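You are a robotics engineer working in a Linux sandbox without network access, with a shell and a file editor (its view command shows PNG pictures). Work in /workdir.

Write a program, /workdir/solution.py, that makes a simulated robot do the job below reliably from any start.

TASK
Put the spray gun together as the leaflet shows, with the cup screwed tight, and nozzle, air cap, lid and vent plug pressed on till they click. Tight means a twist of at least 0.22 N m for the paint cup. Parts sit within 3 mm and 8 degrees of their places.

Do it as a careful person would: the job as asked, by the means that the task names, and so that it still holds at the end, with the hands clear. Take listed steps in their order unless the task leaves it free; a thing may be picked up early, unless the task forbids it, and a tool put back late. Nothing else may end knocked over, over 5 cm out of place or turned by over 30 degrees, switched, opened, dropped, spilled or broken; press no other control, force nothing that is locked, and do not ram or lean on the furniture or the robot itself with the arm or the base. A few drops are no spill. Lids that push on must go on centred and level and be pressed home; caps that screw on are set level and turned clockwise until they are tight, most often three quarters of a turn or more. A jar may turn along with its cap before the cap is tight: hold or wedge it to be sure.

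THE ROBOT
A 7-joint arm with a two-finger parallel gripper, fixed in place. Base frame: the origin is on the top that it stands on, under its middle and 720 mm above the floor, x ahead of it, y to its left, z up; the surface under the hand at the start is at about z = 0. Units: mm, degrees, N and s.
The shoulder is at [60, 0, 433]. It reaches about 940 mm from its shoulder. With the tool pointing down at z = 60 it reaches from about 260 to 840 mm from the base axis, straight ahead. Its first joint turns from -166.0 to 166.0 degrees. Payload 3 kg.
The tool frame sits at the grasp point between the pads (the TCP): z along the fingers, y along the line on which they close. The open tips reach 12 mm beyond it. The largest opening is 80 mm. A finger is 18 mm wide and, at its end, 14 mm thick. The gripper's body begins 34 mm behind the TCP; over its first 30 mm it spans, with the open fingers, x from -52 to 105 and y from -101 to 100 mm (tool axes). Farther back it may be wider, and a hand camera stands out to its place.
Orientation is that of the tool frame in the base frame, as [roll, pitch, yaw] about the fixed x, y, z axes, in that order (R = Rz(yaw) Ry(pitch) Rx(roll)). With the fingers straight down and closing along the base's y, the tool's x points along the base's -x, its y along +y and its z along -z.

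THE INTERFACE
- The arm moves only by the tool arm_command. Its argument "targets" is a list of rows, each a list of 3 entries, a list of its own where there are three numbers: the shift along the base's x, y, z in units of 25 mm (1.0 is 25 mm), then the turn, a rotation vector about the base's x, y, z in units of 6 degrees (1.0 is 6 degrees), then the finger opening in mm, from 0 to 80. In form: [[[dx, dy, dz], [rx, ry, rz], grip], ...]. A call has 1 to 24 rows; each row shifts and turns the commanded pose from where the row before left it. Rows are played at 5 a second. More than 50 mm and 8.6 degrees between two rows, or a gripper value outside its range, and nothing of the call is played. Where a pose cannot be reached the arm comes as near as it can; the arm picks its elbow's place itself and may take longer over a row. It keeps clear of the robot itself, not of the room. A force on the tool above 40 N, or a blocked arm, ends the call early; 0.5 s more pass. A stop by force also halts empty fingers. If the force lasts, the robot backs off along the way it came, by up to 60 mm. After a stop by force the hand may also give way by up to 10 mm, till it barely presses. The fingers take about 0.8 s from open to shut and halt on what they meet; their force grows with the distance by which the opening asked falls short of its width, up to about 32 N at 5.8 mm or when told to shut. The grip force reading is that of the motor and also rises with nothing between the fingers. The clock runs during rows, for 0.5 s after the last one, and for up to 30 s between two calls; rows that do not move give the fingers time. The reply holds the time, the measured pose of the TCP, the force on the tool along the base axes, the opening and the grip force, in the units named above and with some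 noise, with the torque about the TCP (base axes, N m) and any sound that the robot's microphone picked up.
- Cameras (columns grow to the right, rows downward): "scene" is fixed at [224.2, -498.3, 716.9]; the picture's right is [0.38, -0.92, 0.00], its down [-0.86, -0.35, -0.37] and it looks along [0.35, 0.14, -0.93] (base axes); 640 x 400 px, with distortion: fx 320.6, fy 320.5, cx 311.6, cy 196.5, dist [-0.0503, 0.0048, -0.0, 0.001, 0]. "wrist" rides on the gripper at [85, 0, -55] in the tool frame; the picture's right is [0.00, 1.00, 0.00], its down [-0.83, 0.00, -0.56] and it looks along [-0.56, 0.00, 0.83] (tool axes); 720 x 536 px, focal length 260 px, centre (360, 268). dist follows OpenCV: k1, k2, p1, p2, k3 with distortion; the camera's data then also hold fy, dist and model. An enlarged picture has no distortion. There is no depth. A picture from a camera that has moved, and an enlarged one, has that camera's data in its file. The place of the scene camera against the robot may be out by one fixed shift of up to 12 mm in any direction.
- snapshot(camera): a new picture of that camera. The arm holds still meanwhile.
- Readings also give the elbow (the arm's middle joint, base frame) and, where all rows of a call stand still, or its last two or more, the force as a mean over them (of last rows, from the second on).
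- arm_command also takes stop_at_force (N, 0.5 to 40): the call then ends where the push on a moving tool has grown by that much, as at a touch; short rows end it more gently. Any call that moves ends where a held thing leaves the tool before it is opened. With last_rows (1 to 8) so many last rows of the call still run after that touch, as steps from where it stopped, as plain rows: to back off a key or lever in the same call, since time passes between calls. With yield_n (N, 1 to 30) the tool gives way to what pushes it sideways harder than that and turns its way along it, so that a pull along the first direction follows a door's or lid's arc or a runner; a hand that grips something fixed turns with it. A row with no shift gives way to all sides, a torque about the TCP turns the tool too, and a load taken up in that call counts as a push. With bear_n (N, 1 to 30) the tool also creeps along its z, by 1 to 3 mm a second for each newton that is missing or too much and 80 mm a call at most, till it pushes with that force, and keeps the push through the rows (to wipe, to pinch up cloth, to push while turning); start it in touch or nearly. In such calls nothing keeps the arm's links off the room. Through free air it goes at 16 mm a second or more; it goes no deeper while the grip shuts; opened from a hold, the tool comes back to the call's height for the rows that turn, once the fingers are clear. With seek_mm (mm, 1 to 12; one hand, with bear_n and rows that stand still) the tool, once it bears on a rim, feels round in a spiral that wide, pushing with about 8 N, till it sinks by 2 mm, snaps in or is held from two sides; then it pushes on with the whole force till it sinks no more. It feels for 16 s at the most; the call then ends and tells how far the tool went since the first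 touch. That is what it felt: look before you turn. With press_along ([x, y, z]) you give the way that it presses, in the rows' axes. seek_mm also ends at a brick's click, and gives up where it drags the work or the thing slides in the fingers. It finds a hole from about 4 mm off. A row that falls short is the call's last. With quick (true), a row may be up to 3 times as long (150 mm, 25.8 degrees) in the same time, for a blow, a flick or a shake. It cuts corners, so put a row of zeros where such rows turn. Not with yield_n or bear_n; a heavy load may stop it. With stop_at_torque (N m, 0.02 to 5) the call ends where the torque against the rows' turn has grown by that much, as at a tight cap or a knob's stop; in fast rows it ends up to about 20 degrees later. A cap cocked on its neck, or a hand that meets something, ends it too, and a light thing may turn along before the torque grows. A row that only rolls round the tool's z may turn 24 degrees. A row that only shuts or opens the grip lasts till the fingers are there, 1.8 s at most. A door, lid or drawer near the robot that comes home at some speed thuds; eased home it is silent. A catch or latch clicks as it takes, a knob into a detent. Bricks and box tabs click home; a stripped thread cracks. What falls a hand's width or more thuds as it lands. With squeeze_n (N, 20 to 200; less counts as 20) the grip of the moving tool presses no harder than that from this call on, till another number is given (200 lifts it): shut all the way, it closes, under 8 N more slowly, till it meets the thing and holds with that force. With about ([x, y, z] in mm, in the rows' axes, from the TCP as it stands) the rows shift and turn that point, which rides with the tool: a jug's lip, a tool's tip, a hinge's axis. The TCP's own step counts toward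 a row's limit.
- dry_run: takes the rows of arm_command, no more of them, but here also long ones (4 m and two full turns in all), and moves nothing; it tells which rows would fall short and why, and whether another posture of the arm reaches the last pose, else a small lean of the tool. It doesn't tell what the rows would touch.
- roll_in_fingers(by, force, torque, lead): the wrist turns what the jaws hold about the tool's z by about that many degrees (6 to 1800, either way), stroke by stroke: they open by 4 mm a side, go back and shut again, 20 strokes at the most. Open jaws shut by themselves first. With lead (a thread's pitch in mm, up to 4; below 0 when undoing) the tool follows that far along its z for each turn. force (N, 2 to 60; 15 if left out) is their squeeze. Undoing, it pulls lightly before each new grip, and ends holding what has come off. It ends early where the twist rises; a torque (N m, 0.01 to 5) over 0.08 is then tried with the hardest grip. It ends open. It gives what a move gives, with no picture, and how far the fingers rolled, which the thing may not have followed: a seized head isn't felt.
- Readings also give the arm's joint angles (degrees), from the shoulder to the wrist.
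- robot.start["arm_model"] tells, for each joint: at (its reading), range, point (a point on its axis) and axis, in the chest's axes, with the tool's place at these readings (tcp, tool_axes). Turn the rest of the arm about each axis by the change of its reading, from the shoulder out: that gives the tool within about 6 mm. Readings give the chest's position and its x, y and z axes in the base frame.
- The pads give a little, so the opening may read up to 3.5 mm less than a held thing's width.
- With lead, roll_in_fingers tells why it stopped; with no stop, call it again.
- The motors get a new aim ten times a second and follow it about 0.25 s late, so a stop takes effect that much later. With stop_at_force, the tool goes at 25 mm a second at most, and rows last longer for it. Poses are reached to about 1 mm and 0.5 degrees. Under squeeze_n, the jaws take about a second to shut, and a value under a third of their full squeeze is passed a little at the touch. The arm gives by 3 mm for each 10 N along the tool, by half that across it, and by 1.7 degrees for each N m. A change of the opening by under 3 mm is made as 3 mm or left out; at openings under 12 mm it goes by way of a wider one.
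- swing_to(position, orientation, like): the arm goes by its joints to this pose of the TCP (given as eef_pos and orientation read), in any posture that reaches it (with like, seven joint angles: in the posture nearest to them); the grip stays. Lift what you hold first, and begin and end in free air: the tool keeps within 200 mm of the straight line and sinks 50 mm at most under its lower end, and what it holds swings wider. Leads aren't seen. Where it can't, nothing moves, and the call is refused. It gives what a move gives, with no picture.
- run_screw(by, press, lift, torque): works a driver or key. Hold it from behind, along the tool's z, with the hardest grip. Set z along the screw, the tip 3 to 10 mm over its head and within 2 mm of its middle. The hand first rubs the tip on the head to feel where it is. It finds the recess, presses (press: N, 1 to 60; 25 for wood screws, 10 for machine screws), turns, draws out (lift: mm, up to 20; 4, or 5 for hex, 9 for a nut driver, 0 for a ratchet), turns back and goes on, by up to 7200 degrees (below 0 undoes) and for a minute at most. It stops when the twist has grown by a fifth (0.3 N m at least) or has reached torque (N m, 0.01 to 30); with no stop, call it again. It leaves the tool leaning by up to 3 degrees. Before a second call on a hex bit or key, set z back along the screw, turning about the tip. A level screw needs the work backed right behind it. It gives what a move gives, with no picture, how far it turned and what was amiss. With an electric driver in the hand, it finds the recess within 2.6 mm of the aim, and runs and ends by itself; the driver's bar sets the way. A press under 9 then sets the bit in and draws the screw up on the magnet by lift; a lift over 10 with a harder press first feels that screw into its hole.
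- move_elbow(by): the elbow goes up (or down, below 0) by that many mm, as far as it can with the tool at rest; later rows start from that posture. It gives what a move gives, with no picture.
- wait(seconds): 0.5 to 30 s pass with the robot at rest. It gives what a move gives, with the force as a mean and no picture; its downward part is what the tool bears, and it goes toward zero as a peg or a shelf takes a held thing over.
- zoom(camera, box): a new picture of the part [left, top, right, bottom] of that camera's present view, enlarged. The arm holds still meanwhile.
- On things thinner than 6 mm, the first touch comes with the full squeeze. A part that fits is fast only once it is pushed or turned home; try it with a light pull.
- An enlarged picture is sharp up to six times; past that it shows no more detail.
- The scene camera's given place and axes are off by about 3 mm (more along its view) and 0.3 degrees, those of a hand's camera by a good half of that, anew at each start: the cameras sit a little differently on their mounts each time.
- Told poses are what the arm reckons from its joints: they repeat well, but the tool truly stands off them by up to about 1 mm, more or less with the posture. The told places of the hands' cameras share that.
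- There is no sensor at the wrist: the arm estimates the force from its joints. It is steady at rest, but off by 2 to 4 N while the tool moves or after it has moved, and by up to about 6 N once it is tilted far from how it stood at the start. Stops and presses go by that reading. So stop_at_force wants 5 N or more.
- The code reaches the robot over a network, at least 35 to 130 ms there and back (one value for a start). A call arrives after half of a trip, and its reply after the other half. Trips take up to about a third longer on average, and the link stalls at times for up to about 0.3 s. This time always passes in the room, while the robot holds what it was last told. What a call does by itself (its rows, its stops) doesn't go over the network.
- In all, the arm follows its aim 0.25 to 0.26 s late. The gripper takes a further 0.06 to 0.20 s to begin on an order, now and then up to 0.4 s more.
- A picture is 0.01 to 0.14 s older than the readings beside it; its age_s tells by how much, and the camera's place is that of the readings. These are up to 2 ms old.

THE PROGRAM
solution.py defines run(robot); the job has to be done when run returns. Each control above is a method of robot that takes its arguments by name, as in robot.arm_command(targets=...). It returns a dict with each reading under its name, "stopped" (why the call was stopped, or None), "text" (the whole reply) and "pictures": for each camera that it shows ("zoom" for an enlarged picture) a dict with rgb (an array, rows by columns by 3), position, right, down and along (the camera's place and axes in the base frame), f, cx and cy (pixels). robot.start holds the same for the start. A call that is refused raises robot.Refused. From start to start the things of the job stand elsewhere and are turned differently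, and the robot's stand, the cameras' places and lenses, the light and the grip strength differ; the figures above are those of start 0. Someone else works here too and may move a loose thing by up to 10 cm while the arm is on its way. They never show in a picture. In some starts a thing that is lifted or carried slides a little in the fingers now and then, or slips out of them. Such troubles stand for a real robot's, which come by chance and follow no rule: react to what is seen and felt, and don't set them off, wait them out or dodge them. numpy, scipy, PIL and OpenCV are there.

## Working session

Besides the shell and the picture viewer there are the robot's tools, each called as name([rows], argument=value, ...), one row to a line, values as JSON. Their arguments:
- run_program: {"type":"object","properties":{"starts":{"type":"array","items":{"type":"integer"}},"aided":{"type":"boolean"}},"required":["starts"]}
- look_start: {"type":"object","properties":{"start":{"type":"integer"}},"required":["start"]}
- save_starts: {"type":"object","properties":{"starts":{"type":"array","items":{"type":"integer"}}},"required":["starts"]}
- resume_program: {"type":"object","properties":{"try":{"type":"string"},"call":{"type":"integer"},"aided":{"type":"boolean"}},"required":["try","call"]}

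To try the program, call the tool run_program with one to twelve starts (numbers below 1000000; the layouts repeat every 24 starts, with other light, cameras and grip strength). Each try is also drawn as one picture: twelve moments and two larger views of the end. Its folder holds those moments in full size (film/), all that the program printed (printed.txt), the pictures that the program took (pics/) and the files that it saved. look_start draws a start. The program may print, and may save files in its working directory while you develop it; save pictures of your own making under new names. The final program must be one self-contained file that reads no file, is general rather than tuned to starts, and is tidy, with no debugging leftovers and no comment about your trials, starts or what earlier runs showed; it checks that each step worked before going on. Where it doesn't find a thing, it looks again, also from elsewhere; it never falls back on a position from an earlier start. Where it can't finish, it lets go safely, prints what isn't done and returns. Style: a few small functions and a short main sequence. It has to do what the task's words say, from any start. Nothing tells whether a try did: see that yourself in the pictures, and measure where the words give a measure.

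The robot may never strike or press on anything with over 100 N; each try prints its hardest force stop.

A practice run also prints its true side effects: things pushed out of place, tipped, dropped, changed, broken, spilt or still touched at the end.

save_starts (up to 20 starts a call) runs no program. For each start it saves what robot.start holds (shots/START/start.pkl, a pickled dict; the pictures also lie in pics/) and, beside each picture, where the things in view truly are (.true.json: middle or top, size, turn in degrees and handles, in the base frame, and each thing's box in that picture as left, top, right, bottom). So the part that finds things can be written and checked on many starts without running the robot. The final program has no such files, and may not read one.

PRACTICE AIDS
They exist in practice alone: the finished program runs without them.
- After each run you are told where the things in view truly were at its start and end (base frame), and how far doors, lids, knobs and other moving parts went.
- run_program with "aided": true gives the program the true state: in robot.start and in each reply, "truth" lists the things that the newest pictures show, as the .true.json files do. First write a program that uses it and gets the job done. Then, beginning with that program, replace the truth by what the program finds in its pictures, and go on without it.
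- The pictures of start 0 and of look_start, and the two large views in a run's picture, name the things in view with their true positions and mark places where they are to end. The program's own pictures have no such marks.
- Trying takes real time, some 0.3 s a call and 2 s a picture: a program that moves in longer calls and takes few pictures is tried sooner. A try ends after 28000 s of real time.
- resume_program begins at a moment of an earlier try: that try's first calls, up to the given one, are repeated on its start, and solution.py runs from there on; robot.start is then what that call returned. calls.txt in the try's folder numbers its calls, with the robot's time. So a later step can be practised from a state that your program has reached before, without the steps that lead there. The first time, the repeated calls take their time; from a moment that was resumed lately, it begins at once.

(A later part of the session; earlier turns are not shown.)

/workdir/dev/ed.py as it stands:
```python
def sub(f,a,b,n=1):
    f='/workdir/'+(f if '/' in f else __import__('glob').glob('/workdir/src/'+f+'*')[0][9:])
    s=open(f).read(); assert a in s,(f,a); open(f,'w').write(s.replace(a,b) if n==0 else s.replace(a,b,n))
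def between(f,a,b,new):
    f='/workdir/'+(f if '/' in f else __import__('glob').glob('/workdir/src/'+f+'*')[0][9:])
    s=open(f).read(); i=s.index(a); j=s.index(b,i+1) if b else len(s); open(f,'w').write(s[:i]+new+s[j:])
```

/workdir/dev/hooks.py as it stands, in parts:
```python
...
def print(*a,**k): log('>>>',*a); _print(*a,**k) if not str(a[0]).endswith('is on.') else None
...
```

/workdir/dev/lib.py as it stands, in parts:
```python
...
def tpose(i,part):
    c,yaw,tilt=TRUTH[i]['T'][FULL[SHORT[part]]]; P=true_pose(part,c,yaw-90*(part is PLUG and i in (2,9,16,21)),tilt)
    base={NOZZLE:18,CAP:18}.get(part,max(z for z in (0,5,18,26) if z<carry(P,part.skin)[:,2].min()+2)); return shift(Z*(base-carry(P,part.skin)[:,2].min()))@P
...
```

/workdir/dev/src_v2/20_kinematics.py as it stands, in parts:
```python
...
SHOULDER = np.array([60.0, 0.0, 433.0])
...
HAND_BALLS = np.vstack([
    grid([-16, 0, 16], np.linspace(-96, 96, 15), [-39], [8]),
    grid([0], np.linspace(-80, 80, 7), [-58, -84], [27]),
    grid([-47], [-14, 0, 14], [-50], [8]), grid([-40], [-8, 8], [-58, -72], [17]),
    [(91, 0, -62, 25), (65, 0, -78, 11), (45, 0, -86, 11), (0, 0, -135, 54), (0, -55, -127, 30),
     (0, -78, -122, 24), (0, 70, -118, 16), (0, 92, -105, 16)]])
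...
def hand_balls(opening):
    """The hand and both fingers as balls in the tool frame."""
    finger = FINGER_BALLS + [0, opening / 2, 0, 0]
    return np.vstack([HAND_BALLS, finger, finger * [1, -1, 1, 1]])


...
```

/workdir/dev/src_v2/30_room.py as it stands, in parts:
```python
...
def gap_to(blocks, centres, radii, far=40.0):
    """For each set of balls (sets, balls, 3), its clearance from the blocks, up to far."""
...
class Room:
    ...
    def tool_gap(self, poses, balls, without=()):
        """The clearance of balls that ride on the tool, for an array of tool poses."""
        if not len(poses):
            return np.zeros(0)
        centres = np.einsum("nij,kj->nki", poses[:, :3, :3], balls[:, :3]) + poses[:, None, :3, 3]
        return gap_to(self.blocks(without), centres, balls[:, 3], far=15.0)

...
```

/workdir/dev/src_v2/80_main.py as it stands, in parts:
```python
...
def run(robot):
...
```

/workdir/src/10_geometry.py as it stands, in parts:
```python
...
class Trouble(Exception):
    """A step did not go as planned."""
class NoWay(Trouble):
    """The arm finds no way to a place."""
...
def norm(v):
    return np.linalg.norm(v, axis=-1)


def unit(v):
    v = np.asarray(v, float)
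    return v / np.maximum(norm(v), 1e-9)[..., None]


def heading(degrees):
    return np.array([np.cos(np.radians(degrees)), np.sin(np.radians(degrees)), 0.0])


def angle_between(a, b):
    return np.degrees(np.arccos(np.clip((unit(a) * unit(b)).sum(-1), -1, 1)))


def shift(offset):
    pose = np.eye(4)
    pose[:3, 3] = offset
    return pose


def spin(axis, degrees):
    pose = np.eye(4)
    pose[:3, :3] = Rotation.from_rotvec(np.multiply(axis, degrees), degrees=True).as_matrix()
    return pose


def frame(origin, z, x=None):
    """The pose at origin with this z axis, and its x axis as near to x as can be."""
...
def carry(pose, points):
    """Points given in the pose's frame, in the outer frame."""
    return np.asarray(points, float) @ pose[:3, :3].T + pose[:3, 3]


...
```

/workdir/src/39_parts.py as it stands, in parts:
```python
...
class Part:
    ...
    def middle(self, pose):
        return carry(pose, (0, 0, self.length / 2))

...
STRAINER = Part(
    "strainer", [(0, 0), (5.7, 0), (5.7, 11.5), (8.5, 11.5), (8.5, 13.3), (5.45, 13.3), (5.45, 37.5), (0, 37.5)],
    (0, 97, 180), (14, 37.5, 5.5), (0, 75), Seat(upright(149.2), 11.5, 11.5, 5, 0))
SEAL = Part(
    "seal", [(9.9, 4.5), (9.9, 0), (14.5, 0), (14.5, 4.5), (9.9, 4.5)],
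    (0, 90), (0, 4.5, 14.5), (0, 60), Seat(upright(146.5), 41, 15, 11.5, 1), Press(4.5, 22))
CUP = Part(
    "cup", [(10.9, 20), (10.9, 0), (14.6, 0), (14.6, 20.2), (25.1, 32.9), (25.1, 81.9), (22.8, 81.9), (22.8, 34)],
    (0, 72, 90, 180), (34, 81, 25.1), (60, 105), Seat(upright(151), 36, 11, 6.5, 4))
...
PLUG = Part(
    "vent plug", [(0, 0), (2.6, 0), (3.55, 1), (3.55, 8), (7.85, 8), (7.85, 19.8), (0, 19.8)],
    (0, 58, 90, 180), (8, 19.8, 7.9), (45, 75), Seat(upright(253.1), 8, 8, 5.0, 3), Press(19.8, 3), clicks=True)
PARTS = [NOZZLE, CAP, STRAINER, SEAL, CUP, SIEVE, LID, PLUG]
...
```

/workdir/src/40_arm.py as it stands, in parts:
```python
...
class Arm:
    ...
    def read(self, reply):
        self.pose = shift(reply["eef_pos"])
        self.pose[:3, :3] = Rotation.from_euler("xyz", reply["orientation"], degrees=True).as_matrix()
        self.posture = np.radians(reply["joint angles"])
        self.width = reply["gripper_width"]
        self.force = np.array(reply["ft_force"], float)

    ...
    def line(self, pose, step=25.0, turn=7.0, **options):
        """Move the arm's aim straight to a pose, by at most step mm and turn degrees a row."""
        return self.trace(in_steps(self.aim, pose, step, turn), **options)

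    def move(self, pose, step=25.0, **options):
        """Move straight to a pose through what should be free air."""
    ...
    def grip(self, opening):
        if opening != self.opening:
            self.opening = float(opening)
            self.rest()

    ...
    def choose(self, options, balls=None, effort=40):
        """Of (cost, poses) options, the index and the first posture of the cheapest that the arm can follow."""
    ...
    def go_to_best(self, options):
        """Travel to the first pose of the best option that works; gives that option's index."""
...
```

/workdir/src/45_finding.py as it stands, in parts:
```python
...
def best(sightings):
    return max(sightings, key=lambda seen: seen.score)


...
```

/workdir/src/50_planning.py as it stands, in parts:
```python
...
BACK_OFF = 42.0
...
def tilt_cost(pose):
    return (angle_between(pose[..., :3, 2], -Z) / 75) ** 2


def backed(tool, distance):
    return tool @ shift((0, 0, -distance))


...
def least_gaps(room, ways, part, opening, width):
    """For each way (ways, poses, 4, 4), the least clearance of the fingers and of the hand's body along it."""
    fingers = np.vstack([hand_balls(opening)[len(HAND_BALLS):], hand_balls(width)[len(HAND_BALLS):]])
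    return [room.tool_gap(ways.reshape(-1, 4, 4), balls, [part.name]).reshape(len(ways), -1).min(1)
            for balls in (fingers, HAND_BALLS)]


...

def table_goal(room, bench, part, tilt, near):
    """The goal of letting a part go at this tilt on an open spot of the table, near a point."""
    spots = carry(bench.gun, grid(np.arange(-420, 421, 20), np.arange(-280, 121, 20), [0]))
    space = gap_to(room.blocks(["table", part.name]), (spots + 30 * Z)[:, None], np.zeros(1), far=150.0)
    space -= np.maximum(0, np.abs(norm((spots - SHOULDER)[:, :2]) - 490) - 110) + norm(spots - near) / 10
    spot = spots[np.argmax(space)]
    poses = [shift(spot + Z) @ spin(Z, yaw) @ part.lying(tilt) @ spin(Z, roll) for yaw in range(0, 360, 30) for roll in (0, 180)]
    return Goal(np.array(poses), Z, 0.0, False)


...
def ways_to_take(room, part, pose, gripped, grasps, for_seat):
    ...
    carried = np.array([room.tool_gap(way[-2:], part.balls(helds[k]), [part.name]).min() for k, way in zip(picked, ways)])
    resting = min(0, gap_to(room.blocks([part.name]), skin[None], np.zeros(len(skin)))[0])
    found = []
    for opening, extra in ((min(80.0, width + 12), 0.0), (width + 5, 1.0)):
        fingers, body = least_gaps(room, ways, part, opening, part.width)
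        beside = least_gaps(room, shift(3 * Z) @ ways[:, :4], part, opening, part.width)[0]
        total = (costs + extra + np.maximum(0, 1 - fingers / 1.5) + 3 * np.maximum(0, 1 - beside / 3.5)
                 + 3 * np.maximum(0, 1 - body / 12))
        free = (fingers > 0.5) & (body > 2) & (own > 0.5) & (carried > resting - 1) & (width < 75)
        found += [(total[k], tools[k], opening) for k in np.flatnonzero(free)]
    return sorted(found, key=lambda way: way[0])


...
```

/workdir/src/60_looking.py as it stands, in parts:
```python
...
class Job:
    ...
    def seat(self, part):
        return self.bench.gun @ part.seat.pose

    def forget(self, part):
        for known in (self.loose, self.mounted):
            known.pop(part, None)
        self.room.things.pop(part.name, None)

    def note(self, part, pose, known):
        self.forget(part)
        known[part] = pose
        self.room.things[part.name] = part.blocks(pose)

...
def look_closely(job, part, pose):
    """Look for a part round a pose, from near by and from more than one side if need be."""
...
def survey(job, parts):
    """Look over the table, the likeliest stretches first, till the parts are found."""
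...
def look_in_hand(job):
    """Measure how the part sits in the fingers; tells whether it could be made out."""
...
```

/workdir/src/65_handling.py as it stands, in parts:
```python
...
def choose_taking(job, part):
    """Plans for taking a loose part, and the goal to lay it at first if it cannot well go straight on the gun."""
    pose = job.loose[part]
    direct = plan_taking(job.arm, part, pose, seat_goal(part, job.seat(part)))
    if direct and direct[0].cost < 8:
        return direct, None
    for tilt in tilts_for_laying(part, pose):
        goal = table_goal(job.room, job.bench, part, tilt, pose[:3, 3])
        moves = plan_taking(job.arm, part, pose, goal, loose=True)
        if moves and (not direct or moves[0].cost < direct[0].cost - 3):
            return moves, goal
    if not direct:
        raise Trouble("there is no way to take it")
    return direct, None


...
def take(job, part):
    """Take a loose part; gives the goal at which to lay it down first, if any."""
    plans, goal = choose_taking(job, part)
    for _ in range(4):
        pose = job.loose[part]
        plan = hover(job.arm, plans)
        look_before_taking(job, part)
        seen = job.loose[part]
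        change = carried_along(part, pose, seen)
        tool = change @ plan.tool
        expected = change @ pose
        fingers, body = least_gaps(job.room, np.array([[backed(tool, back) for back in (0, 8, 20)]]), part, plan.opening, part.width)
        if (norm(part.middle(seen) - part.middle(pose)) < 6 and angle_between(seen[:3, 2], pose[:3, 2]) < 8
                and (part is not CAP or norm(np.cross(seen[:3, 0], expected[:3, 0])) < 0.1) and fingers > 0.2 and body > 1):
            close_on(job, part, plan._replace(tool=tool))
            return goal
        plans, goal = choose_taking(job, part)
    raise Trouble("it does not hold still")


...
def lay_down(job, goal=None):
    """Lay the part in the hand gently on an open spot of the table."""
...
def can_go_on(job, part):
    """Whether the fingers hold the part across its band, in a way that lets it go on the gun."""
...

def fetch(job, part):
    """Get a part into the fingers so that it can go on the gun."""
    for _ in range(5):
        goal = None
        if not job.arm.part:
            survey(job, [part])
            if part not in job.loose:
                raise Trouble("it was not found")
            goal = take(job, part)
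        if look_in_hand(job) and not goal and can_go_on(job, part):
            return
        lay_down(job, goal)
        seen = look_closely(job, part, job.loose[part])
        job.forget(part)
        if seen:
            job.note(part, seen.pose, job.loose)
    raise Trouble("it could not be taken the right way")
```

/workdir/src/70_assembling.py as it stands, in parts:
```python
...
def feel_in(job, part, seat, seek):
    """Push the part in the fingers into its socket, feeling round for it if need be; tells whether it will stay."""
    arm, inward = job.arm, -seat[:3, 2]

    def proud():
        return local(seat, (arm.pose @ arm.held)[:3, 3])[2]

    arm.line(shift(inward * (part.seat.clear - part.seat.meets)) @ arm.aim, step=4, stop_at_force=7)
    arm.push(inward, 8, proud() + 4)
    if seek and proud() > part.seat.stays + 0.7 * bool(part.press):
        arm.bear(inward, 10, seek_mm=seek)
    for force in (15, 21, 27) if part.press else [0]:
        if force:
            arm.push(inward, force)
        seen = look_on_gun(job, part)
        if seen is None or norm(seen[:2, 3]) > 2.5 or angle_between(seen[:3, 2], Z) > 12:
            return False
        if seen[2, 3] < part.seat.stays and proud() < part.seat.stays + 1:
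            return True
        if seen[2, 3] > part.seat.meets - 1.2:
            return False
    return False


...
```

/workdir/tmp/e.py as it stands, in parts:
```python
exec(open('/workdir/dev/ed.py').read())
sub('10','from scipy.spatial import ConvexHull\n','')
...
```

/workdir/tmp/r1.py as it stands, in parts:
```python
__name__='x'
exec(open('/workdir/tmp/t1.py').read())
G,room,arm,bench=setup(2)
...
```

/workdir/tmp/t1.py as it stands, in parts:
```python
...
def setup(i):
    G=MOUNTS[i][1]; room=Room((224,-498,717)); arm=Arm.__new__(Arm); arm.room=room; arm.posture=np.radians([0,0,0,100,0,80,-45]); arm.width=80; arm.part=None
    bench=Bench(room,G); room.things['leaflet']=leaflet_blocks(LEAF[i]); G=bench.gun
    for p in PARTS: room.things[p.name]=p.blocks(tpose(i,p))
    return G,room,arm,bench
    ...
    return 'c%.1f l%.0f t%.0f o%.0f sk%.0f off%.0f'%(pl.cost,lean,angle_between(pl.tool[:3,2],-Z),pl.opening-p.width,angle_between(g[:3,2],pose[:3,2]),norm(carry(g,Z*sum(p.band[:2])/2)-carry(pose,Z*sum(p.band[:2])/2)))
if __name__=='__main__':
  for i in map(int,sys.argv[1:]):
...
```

View /workdir/tmp/a.png

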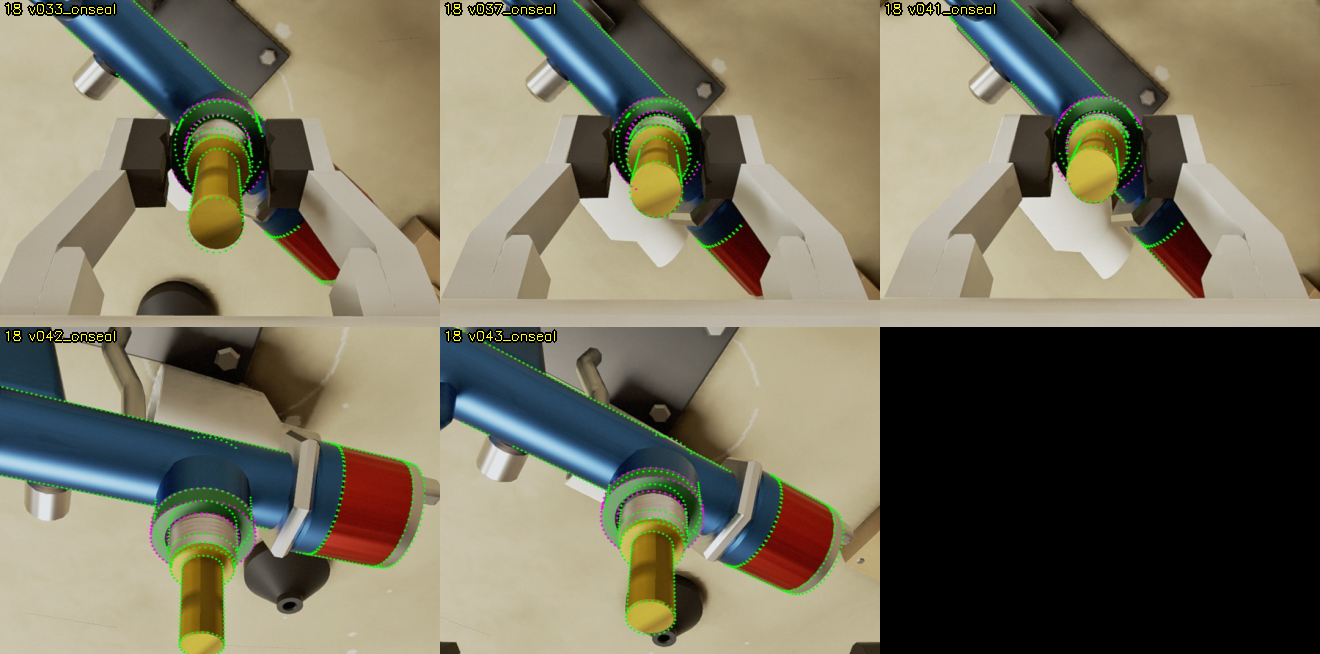

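```bash
cd /workdir; export OMP_NUM_THREADS=1 OPENBLAS_NUM_THREADS=1; cat > tmp/e1.py <<'EOF'
exec(open('/workdir/dev/ed.py').read())
sub('70','angle_between(seen[:3, 2], Z) > 12:','angle_between(seen[:3, 2], Z) > (30 if part is SEAL else 12):')
sub('50','(fingers > 0.5) & (body > 2)','(fingers > 0.5) & (body > 1)')
sub('65','fingers > 0.2 and body > 1','fingers > 0.2 and body > 0.5')
s=open('/workdir/src/50_planning.py').read().rstrip('\n')
s+='''


def open_runs(room, part, pose):
    """The shifts along the table that bring a part to where the hand can get at it better, with what each gains."""
    blocks, skin, runs = room.blocks(["table", part.name]), carry(pose, part.skin) + Z, []
    for bearing in range(0, 360, 15):
        moves = np.arange(0, 131, 10)[:, None] * heading(bearing)
        gaps = gap_to(blocks, skin + moves[:, None], np.zeros(len(skin)))
        middles = part.middle(pose) + moves
        gains = (gap_to(blocks, middles[:, None], np.array([part.radius]), far=25.0) - 0.05 * norm(moves)
                 + 0.3 * gap_to(blocks, middles[:, None] + 80 * Z, np.zeros(1), far=120.0) - 0.3 * remoteness(middles))
        gains = np.where(np.cumprod(gaps > min(0, gaps[0]) - 2) * (norm(moves) > 25), gains - gains[0], -np.inf)
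        runs += [(gains[k], moves[k]) for k in {np.argmax(gains), np.argmax(gains[:6])} if gains[k] > -5]
    return runs


def ways_to_push(room, part, pose, move):
    """Options (cost, poses) for pushing a part along the table with the shut fingers."""
    way, skin, tips = unit(move), carry(pose, part.skin), hand_balls(0)[len(HAND_BALLS):]
    tips, across, starts, costs = tips[tips[:, 3] == 0, :3], np.cross(Z, way), [], []
    for tilt, side in [(0, 0)] + [(tilt, side) for tilt in (20, 35, 50) for side in range(0, 360, 45)]:
        for turn in range(0, 360, 30):
            tool = spin(heading(side), tilt) @ frame(0 * Z, -Z, way) @ spin(Z, turn)
            points = carry(tool, tips)
            height = skin[:, 2].min() + 2.5 - points[:, 2].min()
            behind = (skin @ way).min() - 4 - (points[points[:, 2] + height < skin[:, 2].max()] @ way).max(initial=0)
            for offset in (0, -6, 6):
                aside = (part.middle(pose) - carry(tool, 10 * Z)) @ across + offset
                starts.append(shift(behind * way + aside * across + height * Z) @ tool)
                costs.append(tilt_cost(tool) + abs(offset) / 12 + (turn % 90 > 0) + 0.3 * (turn % 180 > 0))
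    starts = np.array(starts)
    ways = np.stack([backed(starts, distance) for distance in (BACK_OFF, 20, 8)]
                    + [shift(share * move) @ starts for share in (0, 0.3, 0.6, 1)] + [backed(shift(move) @ starts, BACK_OFF)], 1)
    fingers, body = least_gaps(room, ways, part, 0, 0)
    own = room.tool_gap(ways[:, :3].reshape(-1, 4, 4), hand_balls(0)).reshape(len(ways), -1).min(1)
    costs += np.maximum(0, 1 - fingers / 2) + 3 * np.maximum(0, 1 - body / 12)
    return [(costs[k], list(ways[k, [0, 3, 5, 6, 7]])) for k in np.flatnonzero((fingers > 0.7) & (body > 2) & (own > 0.5))]


'''
open('/workdir/src/50_planning.py','w').write(s)
sub('50','def table_goal','''def remoteness(points):
    """How far points lie outside the ring round the robot where it works best."""
    return np.maximum(0, np.abs(norm((points - SHOULDER)[:, :2]) - 490) - 110)


def table_goal''')
sub('50','np.maximum(0, np.abs(norm((spots - SHOULDER)[:, :2]) - 490) - 110) + norm','remoteness(spots) + norm')
sub('65','raise Trouble("there is no way to take it")','raise NoWay("there is no way to take it")')
between('65','def fetch',None,'''def push_clear(job, part):
    """Push a part that cannot be taken where it lies to a more open spot."""
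    arm, pose = job.arm, job.loose[part]
    arm.grip(0)
    options = [(cost - gain / 8, poses) for gain, move in sorted(open_runs(job.room, part, pose), key=lambda run: -run[0])[:12]
               for cost, poses in sorted(ways_to_push(job.room, part, pose, move), key=itemgetter(0))[:40]]
    _, start, _, end, _ = options[arm.go_to_best(options)][1]
    arm.move(backed(start, 15), stop_at_force=10)
    arm.move(start, step=3, stop_at_force=7)
    arm.line(end, step=4, stop_at_force=8)
    job.note(part, shift((arm.pose - start)[:3, 3] * [1, 1, 0]) @ pose, job.loose)
    arm.move(backed(arm.pose, BACK_OFF), step=11)


def look_again(job, part):
    """Look closely for a loose part where it should be; tells whether it is there."""
    seen = look_closely(job, part, job.loose[part])
    job.forget(part)
    if seen:
        job.note(part, seen.pose, job.loose)
    return bool(seen)


def fetch(job, part):
    """Get a part into the fingers so that it can go on the gun."""
    for _ in range(5):
        goal = None
        if not job.arm.part:
            survey(job, [part])
            if part not in job.loose:
                raise Trouble("it was not found")
            try:
                goal = take(job, part)
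            except NoWay:
                if look_again(job, part):
                    push_clear(job, part)
                    look_again(job, part)
                continue
        if look_in_hand(job) and not goal and can_go_on(job, part):
            return
        lay_down(job, goal)
        look_again(job, part)
    raise Trouble("it could not be taken the right way")


''')
EOF
python3 tmp/e1.py; cat > tmp/p2.py <<'EOF'
exec(open('/workdir/tmp/t1.py').read().split("if __name__")[0])
for i,part in ((19,PLUG),(17,STRAINER),(19,STRAINER),(11,PLUG),(20,PLUG),(21,PLUG),(21,CUP),(9,PLUG),(17,PLUG)):
    G,room,arm,bench=setup(i); pose=tpose(i,part); arm.width=0; t=time.time()
    for q in PARTS[:PARTS.index(part)]: room.things[q.name]=q.blocks(G@q.seat.pose)
    runs=sorted(open_runs(room,part,pose),key=lambda r:-r[0])[:12]
    options=[(cost-gain/8,poses) for gain,move in runs for cost,poses in sorted(ways_to_push(room,part,pose,move),key=itemgetter(0))[:40]]
    c=arm.choose(options); print(i,part.name,len(runs),len(options),'%.1fs'%(time.time()-t),end=' ')
    if c:
        w=options[c[0][1]][1]; print('cost %.1f'%c[0][0],'move',(w[3]-w[1])[:3,3]@G[:3,:3],'z',w[1][:3,2]@G[:3,:3],'y',w[1][:3,1]@G[:3,:3],np.degrees(c[0][2]).round())
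    else: print()
EOF
python3 tmp/p2.py
```

```text
19 vent plug 12 0 11.6s 
17 strainer 12 0 18.5s 
19 strainer 12 0 13.6s 
11 vent plug 12 4 13.6s cost -2.7 move [ -0.23 120.     0.  ] z [ 0.34  0.   -0.94] y [0.47 0.87 0.17] [  23.   29.   19.  155. -130.   29. -161.]
20 vent plug 12 43 11.5s cost -4.5 move [-0.21 90.    0.  ] z [ 0.  0. -1.] y [-0.  1.  0.] [ 29.  32.   2. 163.   4. -16.  27.]
21 vent plug 12 32 9.7s cost -4.5 move [  0.13 120.     0.  ] z [-0.   -0.34 -0.94] y [ 1. -0. -0.] [  90.   30.   10.  151.   -6.   19. -165.]
21 cup 12 33 12.7s cost 1.6 move [106.22 -28.58   0.  ] z [ 0.    0.34 -0.94] y [ 0.26 -0.91 -0.33] [ 88.  32. -29. 160. 138.  36.  91.]
9 vent plug 12 204 15.3s cost -2.2 move [  33.48 -125.62    0.  ] z [ 0.    0.34 -0.94] y [-0.26  0.91  0.33] [  74.   70.    1.   65.  -30.   44. -189.]
17 vent plug 12 23 17.5s cost -0.6 move [112.95  64.36   0.  ] z [-0.34  0.   -0.94] y [-0.82 -0.5   0.3 ] [-102.   29.    3.  163.  -88.   18.  -85.]
```

```bash
cd /workdir; wc -l src/*.py; cat tmp/p2.py
```

```text
  104 src/10_geometry.py
  119 src/20_kinematics.py
  175 src/30_room.py
   64 src/35_picture.py
  143 src/36_shapes.py
   29 src/37_models.py
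   45 src/38_bench.py
  117 src/39_parts.py
  199 src/40_arm.py
  178 src/45_finding.py
  189 src/50_planning.py
  277 src/60_looking.py
  165 src/65_handling.py
  157 src/70_assembling.py
   33 src/80_main.py
 1994 total
exec(open('/workdir/tmp/t1.py').read().split("if __name__")[0])
for i,part in ((19,PLUG),(17,STRAINER),(19,STRAINER),(11,PLUG),(20,PLUG),(21,PLUG),(21,CUP),(9,PLUG),(17,PLUG)):
    G,room,arm,bench=setup(i); pose=tpose(i,part); arm.width=0; t=time.time()
    for q in PARTS[:PARTS.index(part)]: room.things[q.name]=q.blocks(G@q.seat.pose)
    runs=sorted(open_runs(room,part,pose),key=lambda r:-r[0])[:12]
    options=[(cost-gain/8,poses) for gain,move in runs for cost,poses in sorted(ways_to_push(room,part,pose,move),key=itemgetter(0))[:40]]
    c=arm.choose(options); print(i,part.name,len(runs),len(options),'%.1fs'%(time.time()-t),end=' ')
    if c:
        w=options[c[0][1]][1]; print('cost %.1f'%c[0][0],'move',(w[3]-w[1])[:3,3]@G[:3,:3],'z',w[1][:3,2]@G[:3,:3],'y',w[1][:3,1]@G[:3,:3],np.degrees(c[0][2]).round())
    else: print()
```

```bash
cd /workdir; cat src/50_planning.py
```

```text
# ---------------------------------------------------------------- choosing how to take and set a part

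BACK_OFF = 42.0
LIFT = 14.0
STAND_OFF = 35.0

# The poses in which a part may be let go, the direction from which it comes, and from how far it is guided.
Goal = namedtuple("Goal", "poses out depth is_seat")
Plan = namedtuple("Plan", "cost tool opening posture held")


def tilt_cost(pose):
    return (angle_between(pose[..., :3, 2], -Z) / 75) ** 2


def backed(tool, distance):
    return tool @ shift((0, 0, -distance))


def hovering(tool):
    return shift(LIFT * Z) @ backed(tool, BACK_OFF)


def least_gaps(room, ways, part, opening, width):
    """For each way (ways, poses, 4, 4), the least clearance of the fingers and of the hand's body along it."""
    fingers = np.vstack([hand_balls(opening)[len(HAND_BALLS):], hand_balls(width)[len(HAND_BALLS):]])
    return [room.tool_gap(ways.reshape(-1, 4, 4), balls, [part.name]).reshape(len(ways), -1).min(1)
            for balls in (fingers, HAND_BALLS)]


def seat_goal(part, seat):
    poses = [seat @ upright(part.seat.proud) @ spin(Z, roll) for roll in part.rolls]
    return Goal(np.array(poses), seat[:3, 2], part.seat.clear, True)


def remoteness(points):
    """How far points lie outside the ring round the robot where it works best."""
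    return np.maximum(0, np.abs(norm((points - SHOULDER)[:, :2]) - 490) - 110)


def table_goal(room, bench, part, tilt, near):
    """The goal of letting a part go at this tilt on an open spot of the table, near a point."""
    spots = carry(bench.gun, grid(np.arange(-420, 421, 20), np.arange(-280, 121, 20), [0]))
    space = gap_to(room.blocks(["table", part.name]), (spots + 30 * Z)[:, None], np.zeros(1), far=150.0)
    space -= remoteness(spots) + norm(spots - near) / 10
    spot = spots[np.argmax(space)]
    poses = [shift(spot + Z) @ spin(Z, yaw) @ part.lying(tilt) @ spin(Z, roll) for yaw in range(0, 360, 30) for roll in (0, 180)]
    return Goal(np.array(poses), Z, 0.0, False)


def ways_to_set(room, part, goal, held, least=0.2):
    """Options (cost, poses) for bringing a held part to its goal and taking the hand away."""
    tools = goal.poses @ inverse(held)
    out = [shift(goal.out * distance) @ tools for distance in np.linspace(goal.depth + STAND_OFF, 0, 5)]
    back = [backed(tools, distance) for distance in (12, 28, BACK_OFF)]
    fingers, body = least_gaps(room, np.stack(out + back, 1), part, part.width + 8, part.width)
    costs = tilt_cost(tools) + np.maximum(0, 1 - fingers / 2) + 2 * np.maximum(0, 1 - body / 10)
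    return [(costs[k], [out[0][k], out[2][k], tools[k], back[-1][k]])
            for k in np.flatnonzero((fingers > least) & (body > least + 2))]


def ways_to_take(room, part, pose, gripped, grasps, for_seat):
    """Of grasps that differ only by a shift, those that are free, as (cost, tool pose, opening).

    The part lies at pose, and the closing fingers bring it to the pose gripped.
    """
    helds = np.array([grasp.held for grasp in grasps])
    tools, skin = gripped @ inverse(helds), carry(pose, part.skin)
    tips = grid([-9, 9], [-part.width / 2 - 17, part.width / 2 + 17], [-7, 12], [1]).T
    good = (tools @ tips)[:, 2].min(1) > skin[:, 2].min() + 0.6
    if for_seat:
        good &= (inverse(helds) @ tips)[:, 2].min(1) > part.band[0] - part.seat.proud
    picked = []
    for k in np.flatnonzero(good):
        if len(picked) < 14 and (norm(helds[picked, :3, 3] - helds[k, :3, 3]) > max(2, part.length / 12)).all():
            picked.append(k)
    picked = [k for k, gap in zip(picked, room.tool_gap(tools[picked], HAND_BALLS, [part.name])) if gap > 2]
    if not picked:
        return []
    tools, costs = tools[picked], np.array([grasps[k].cost for k in picked])
    between = local(tools[0], skin)
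    width = max(part.width, 2 * np.abs(between[(np.abs(between[:, 0]) < 12) & (between[:, 2] < 13), 1]).max(initial=0))
    ways = np.stack([backed(tools, distance) for distance in (0, 5, 10, 16, 24, 33)] + [shift(LIFT * Z) @ tools, hovering(tools)], 1)
    hand = hand_balls(width + 1.5)
    centres = np.einsum("nwij,kj->nwki", ways[:, :6, :3, :3], hand[:, :3]) + ways[:, :6, None, :3, 3]
    own = gap_to(part.blocks(pose), centres.reshape(len(tools), -1, 3), np.tile(hand[:, 3], 6), far=1.0)
    carried = np.array([room.tool_gap(way[-2:], part.balls(helds[k]), [part.name]).min() for k, way in zip(picked, ways)])
    resting = min(0, gap_to(room.blocks([part.name]), skin[None], np.zeros(len(skin)))[0])
    found = []
    for opening, extra in ((min(80.0, width + 12), 0.0), (width + 5, 1.0)):
        fingers, body = least_gaps(room, ways, part, opening, part.width)
        beside = least_gaps(room, shift(3 * Z) @ ways[:, :4], part, opening, part.width)[0]
        total = (costs + extra + np.maximum(0, 1 - fingers / 1.5) + 3 * np.maximum(0, 1 - beside / 3.5)
                 + 3 * np.maximum(0, 1 - body / 12))
        free = (fingers > 0.5) & (body > 1) & (own > 0.5) & (carried > resting - 1) & (width < 75)
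        found += [(total[k], tools[k], opening) for k in np.flatnonzero(free)]
    return sorted(found, key=lambda way: way[0])


def within_reach(tool):
    wrist = local(tool, SHOULDER) + WRIST_TO_TCP[2] * Z
    return np.hypot(norm(wrist[:2]) + WRIST_TO_TCP[0], wrist[2]) < norm(UPPER_ARM) + norm(FOREARM) + 12


def attitudes(part, pose, loose):
    """(cost, lean, gripped pose) for each way of setting the hand over a part, the likeliest first.

    With loose, the fingers may also come down askew or off centre, and turn or push the part as they shut.
    """
    standing = abs(pose[2, 2]) > 0.99
    level = pose if standing else frame(pose[:3, 3], pose[:3, 2], np.cross(Z, pose[:3, 2]))
    poses = [(0.0, level @ spin(Z, roll)) for roll in range(0, 360, 10 if standing else 5)]
    if loose:
        middle = carry(pose, Z * sum(part.band[:2]) / 2)
        askew = [(abs(skew) / 20, shift(middle) @ spin(Z, skew) @ shift(-middle) @ level @ spin(Z, roll))
                 for skew in range(-90, 91, 15) for roll in (0, 180)]
        poses += [(cost + abs(offset) / 6, turned @ shift(offset * X))
                  for cost, turned in (poses if standing else askew) for offset in (0, -15, 15, -28, 28) if cost or offset]
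    found = []
    for lean, grasps in part.grasps.items():
        release = inverse(grasps[0].held)
        for cost, gripped in poses:
            tool = gripped @ release
            if tool[2, 2] < -0.2 and abs(tool[2, 1]) < 0.7 and within_reach(tool):
                found.append((cost + abs(lean - part.leans[0]) / 40 + tilt_cost(tool) + 3 * abs(tool[2, 1]), lean, gripped))
    return sorted(found, key=lambda attitude: attitude[0])


def plan_taking(arm, part, pose, goal, loose=False):
    """The best ways to take a part so that it can also be brought to the goal."""
    plans, setting, failures, enough = [], {}, Counter(), np.inf
    for base, lean, gripped in attitudes(part, pose, loose):
        if base > enough:
            break
        if failures[lean] > (40 if part is CAP else 8) or goal.is_seat and lean > part.leans[1]:
            continue
        for cost, tool, opening in ways_to_take(arm.room, part, pose, gripped, part.grasps[lean], goal.is_seat)[:3]:
            held = inverse(tool) @ (pose if part is CAP and goal.is_seat else gripped)
            key = tuple(np.round(held[:3] * [10, 10, 10, 0.3]).ravel())
            if key not in setting:
                set_down = arm.choose(ways_to_set(arm.room, part, goal, held), hand_balls(part.width), effort=3)
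                setting[key] = set_down[0][0] if set_down else np.inf
            if np.isinf(setting[key]):
                failures[lean] += 1
                continue
            for total, _, posture in arm.choose([(base + cost, [hovering(tool), backed(tool, 20), tool])], hand_balls(80)):
                plans.append(Plan(total + setting[key], tool, opening, posture, held))
                enough = min(enough, total - min(cost, 3.5) - 0.2 + (setting[key] if part is CAP else 0))
            break
    return sorted(plans, key=lambda plan: plan.cost)


def open_runs(room, part, pose):
    """The shifts along the table that bring a part to where the hand can get at it better, with what each gains."""
    blocks, skin, runs = room.blocks(["table", part.name]), carry(pose, part.skin) + Z, []
    for bearing in range(0, 360, 15):
        moves = np.arange(0, 131, 10)[:, None] * heading(bearing)
        gaps = gap_to(blocks, skin + moves[:, None], np.zeros(len(skin)))
        middles = part.middle(pose) + moves
        gains = (gap_to(blocks, middles[:, None], np.array([part.radius]), far=25.0) - 0.05 * norm(moves)
                 + 0.3 * gap_to(blocks, middles[:, None] + 80 * Z, np.zeros(1), far=120.0) - 0.3 * remoteness(middles))
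        gains = np.where(np.cumprod(gaps > min(0, gaps[0]) - 2) * (norm(moves) > 25), gains - gains[0], -np.inf)
        runs += [(gains[k], moves[k]) for k in {np.argmax(gains), np.argmax(gains[:6])} if gains[k] > -5]
    return runs


def ways_to_push(room, part, pose, move):
    """Options (cost, poses) for pushing a part along the table with the shut fingers."""
    way, skin, tips = unit(move), carry(pose, part.skin), hand_balls(0)[len(HAND_BALLS):]
    tips, across, starts, costs = tips[tips[:, 3] == 0, :3], np.cross(Z, way), [], []
    for tilt, side in [(0, 0)] + [(tilt, side) for tilt in (20, 35, 50) for side in range(0, 360, 45)]:
        for turn in range(0, 360, 30):
            tool = spin(heading(side), tilt) @ frame(0 * Z, -Z, way) @ spin(Z, turn)
            points = carry(tool, tips)
            height = skin[:, 2].min() + 2.5 - points[:, 2].min()
            behind = (skin @ way).min() - 4 - (points[points[:, 2] + height < skin[:, 2].max()] @ way).max(initial=0)
            for offset in (0, -6, 6):
                aside = (part.middle(pose) - carry(tool, 10 * Z)) @ across + offset
                starts.append(shift(behind * way + aside * across + height * Z) @ tool)
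                costs.append(tilt_cost(tool) + abs(offset) / 12 + (turn % 90 > 0) + 0.3 * (turn % 180 > 0))
    starts = np.array(starts)
    ways = np.stack([backed(starts, distance) for distance in (BACK_OFF, 20, 8)]
                    + [shift(share * move) @ starts for share in (0, 0.3, 0.6, 1)] + [backed(shift(move) @ starts, BACK_OFF)], 1)
    fingers, body = least_gaps(room, ways, part, 0, 0)
    own = room.tool_gap(ways[:, :3].reshape(-1, 4, 4), hand_balls(0)).reshape(len(ways), -1).min(1)
    costs += np.maximum(0, 1 - fingers / 2) + 3 * np.maximum(0, 1 - body / 12)
    return [(costs[k], list(ways[k, [0, 3, 5, 6, 7]])) for k in np.flatnonzero((fingers > 0.7) & (body > 2) & (own > 0.5))]
```

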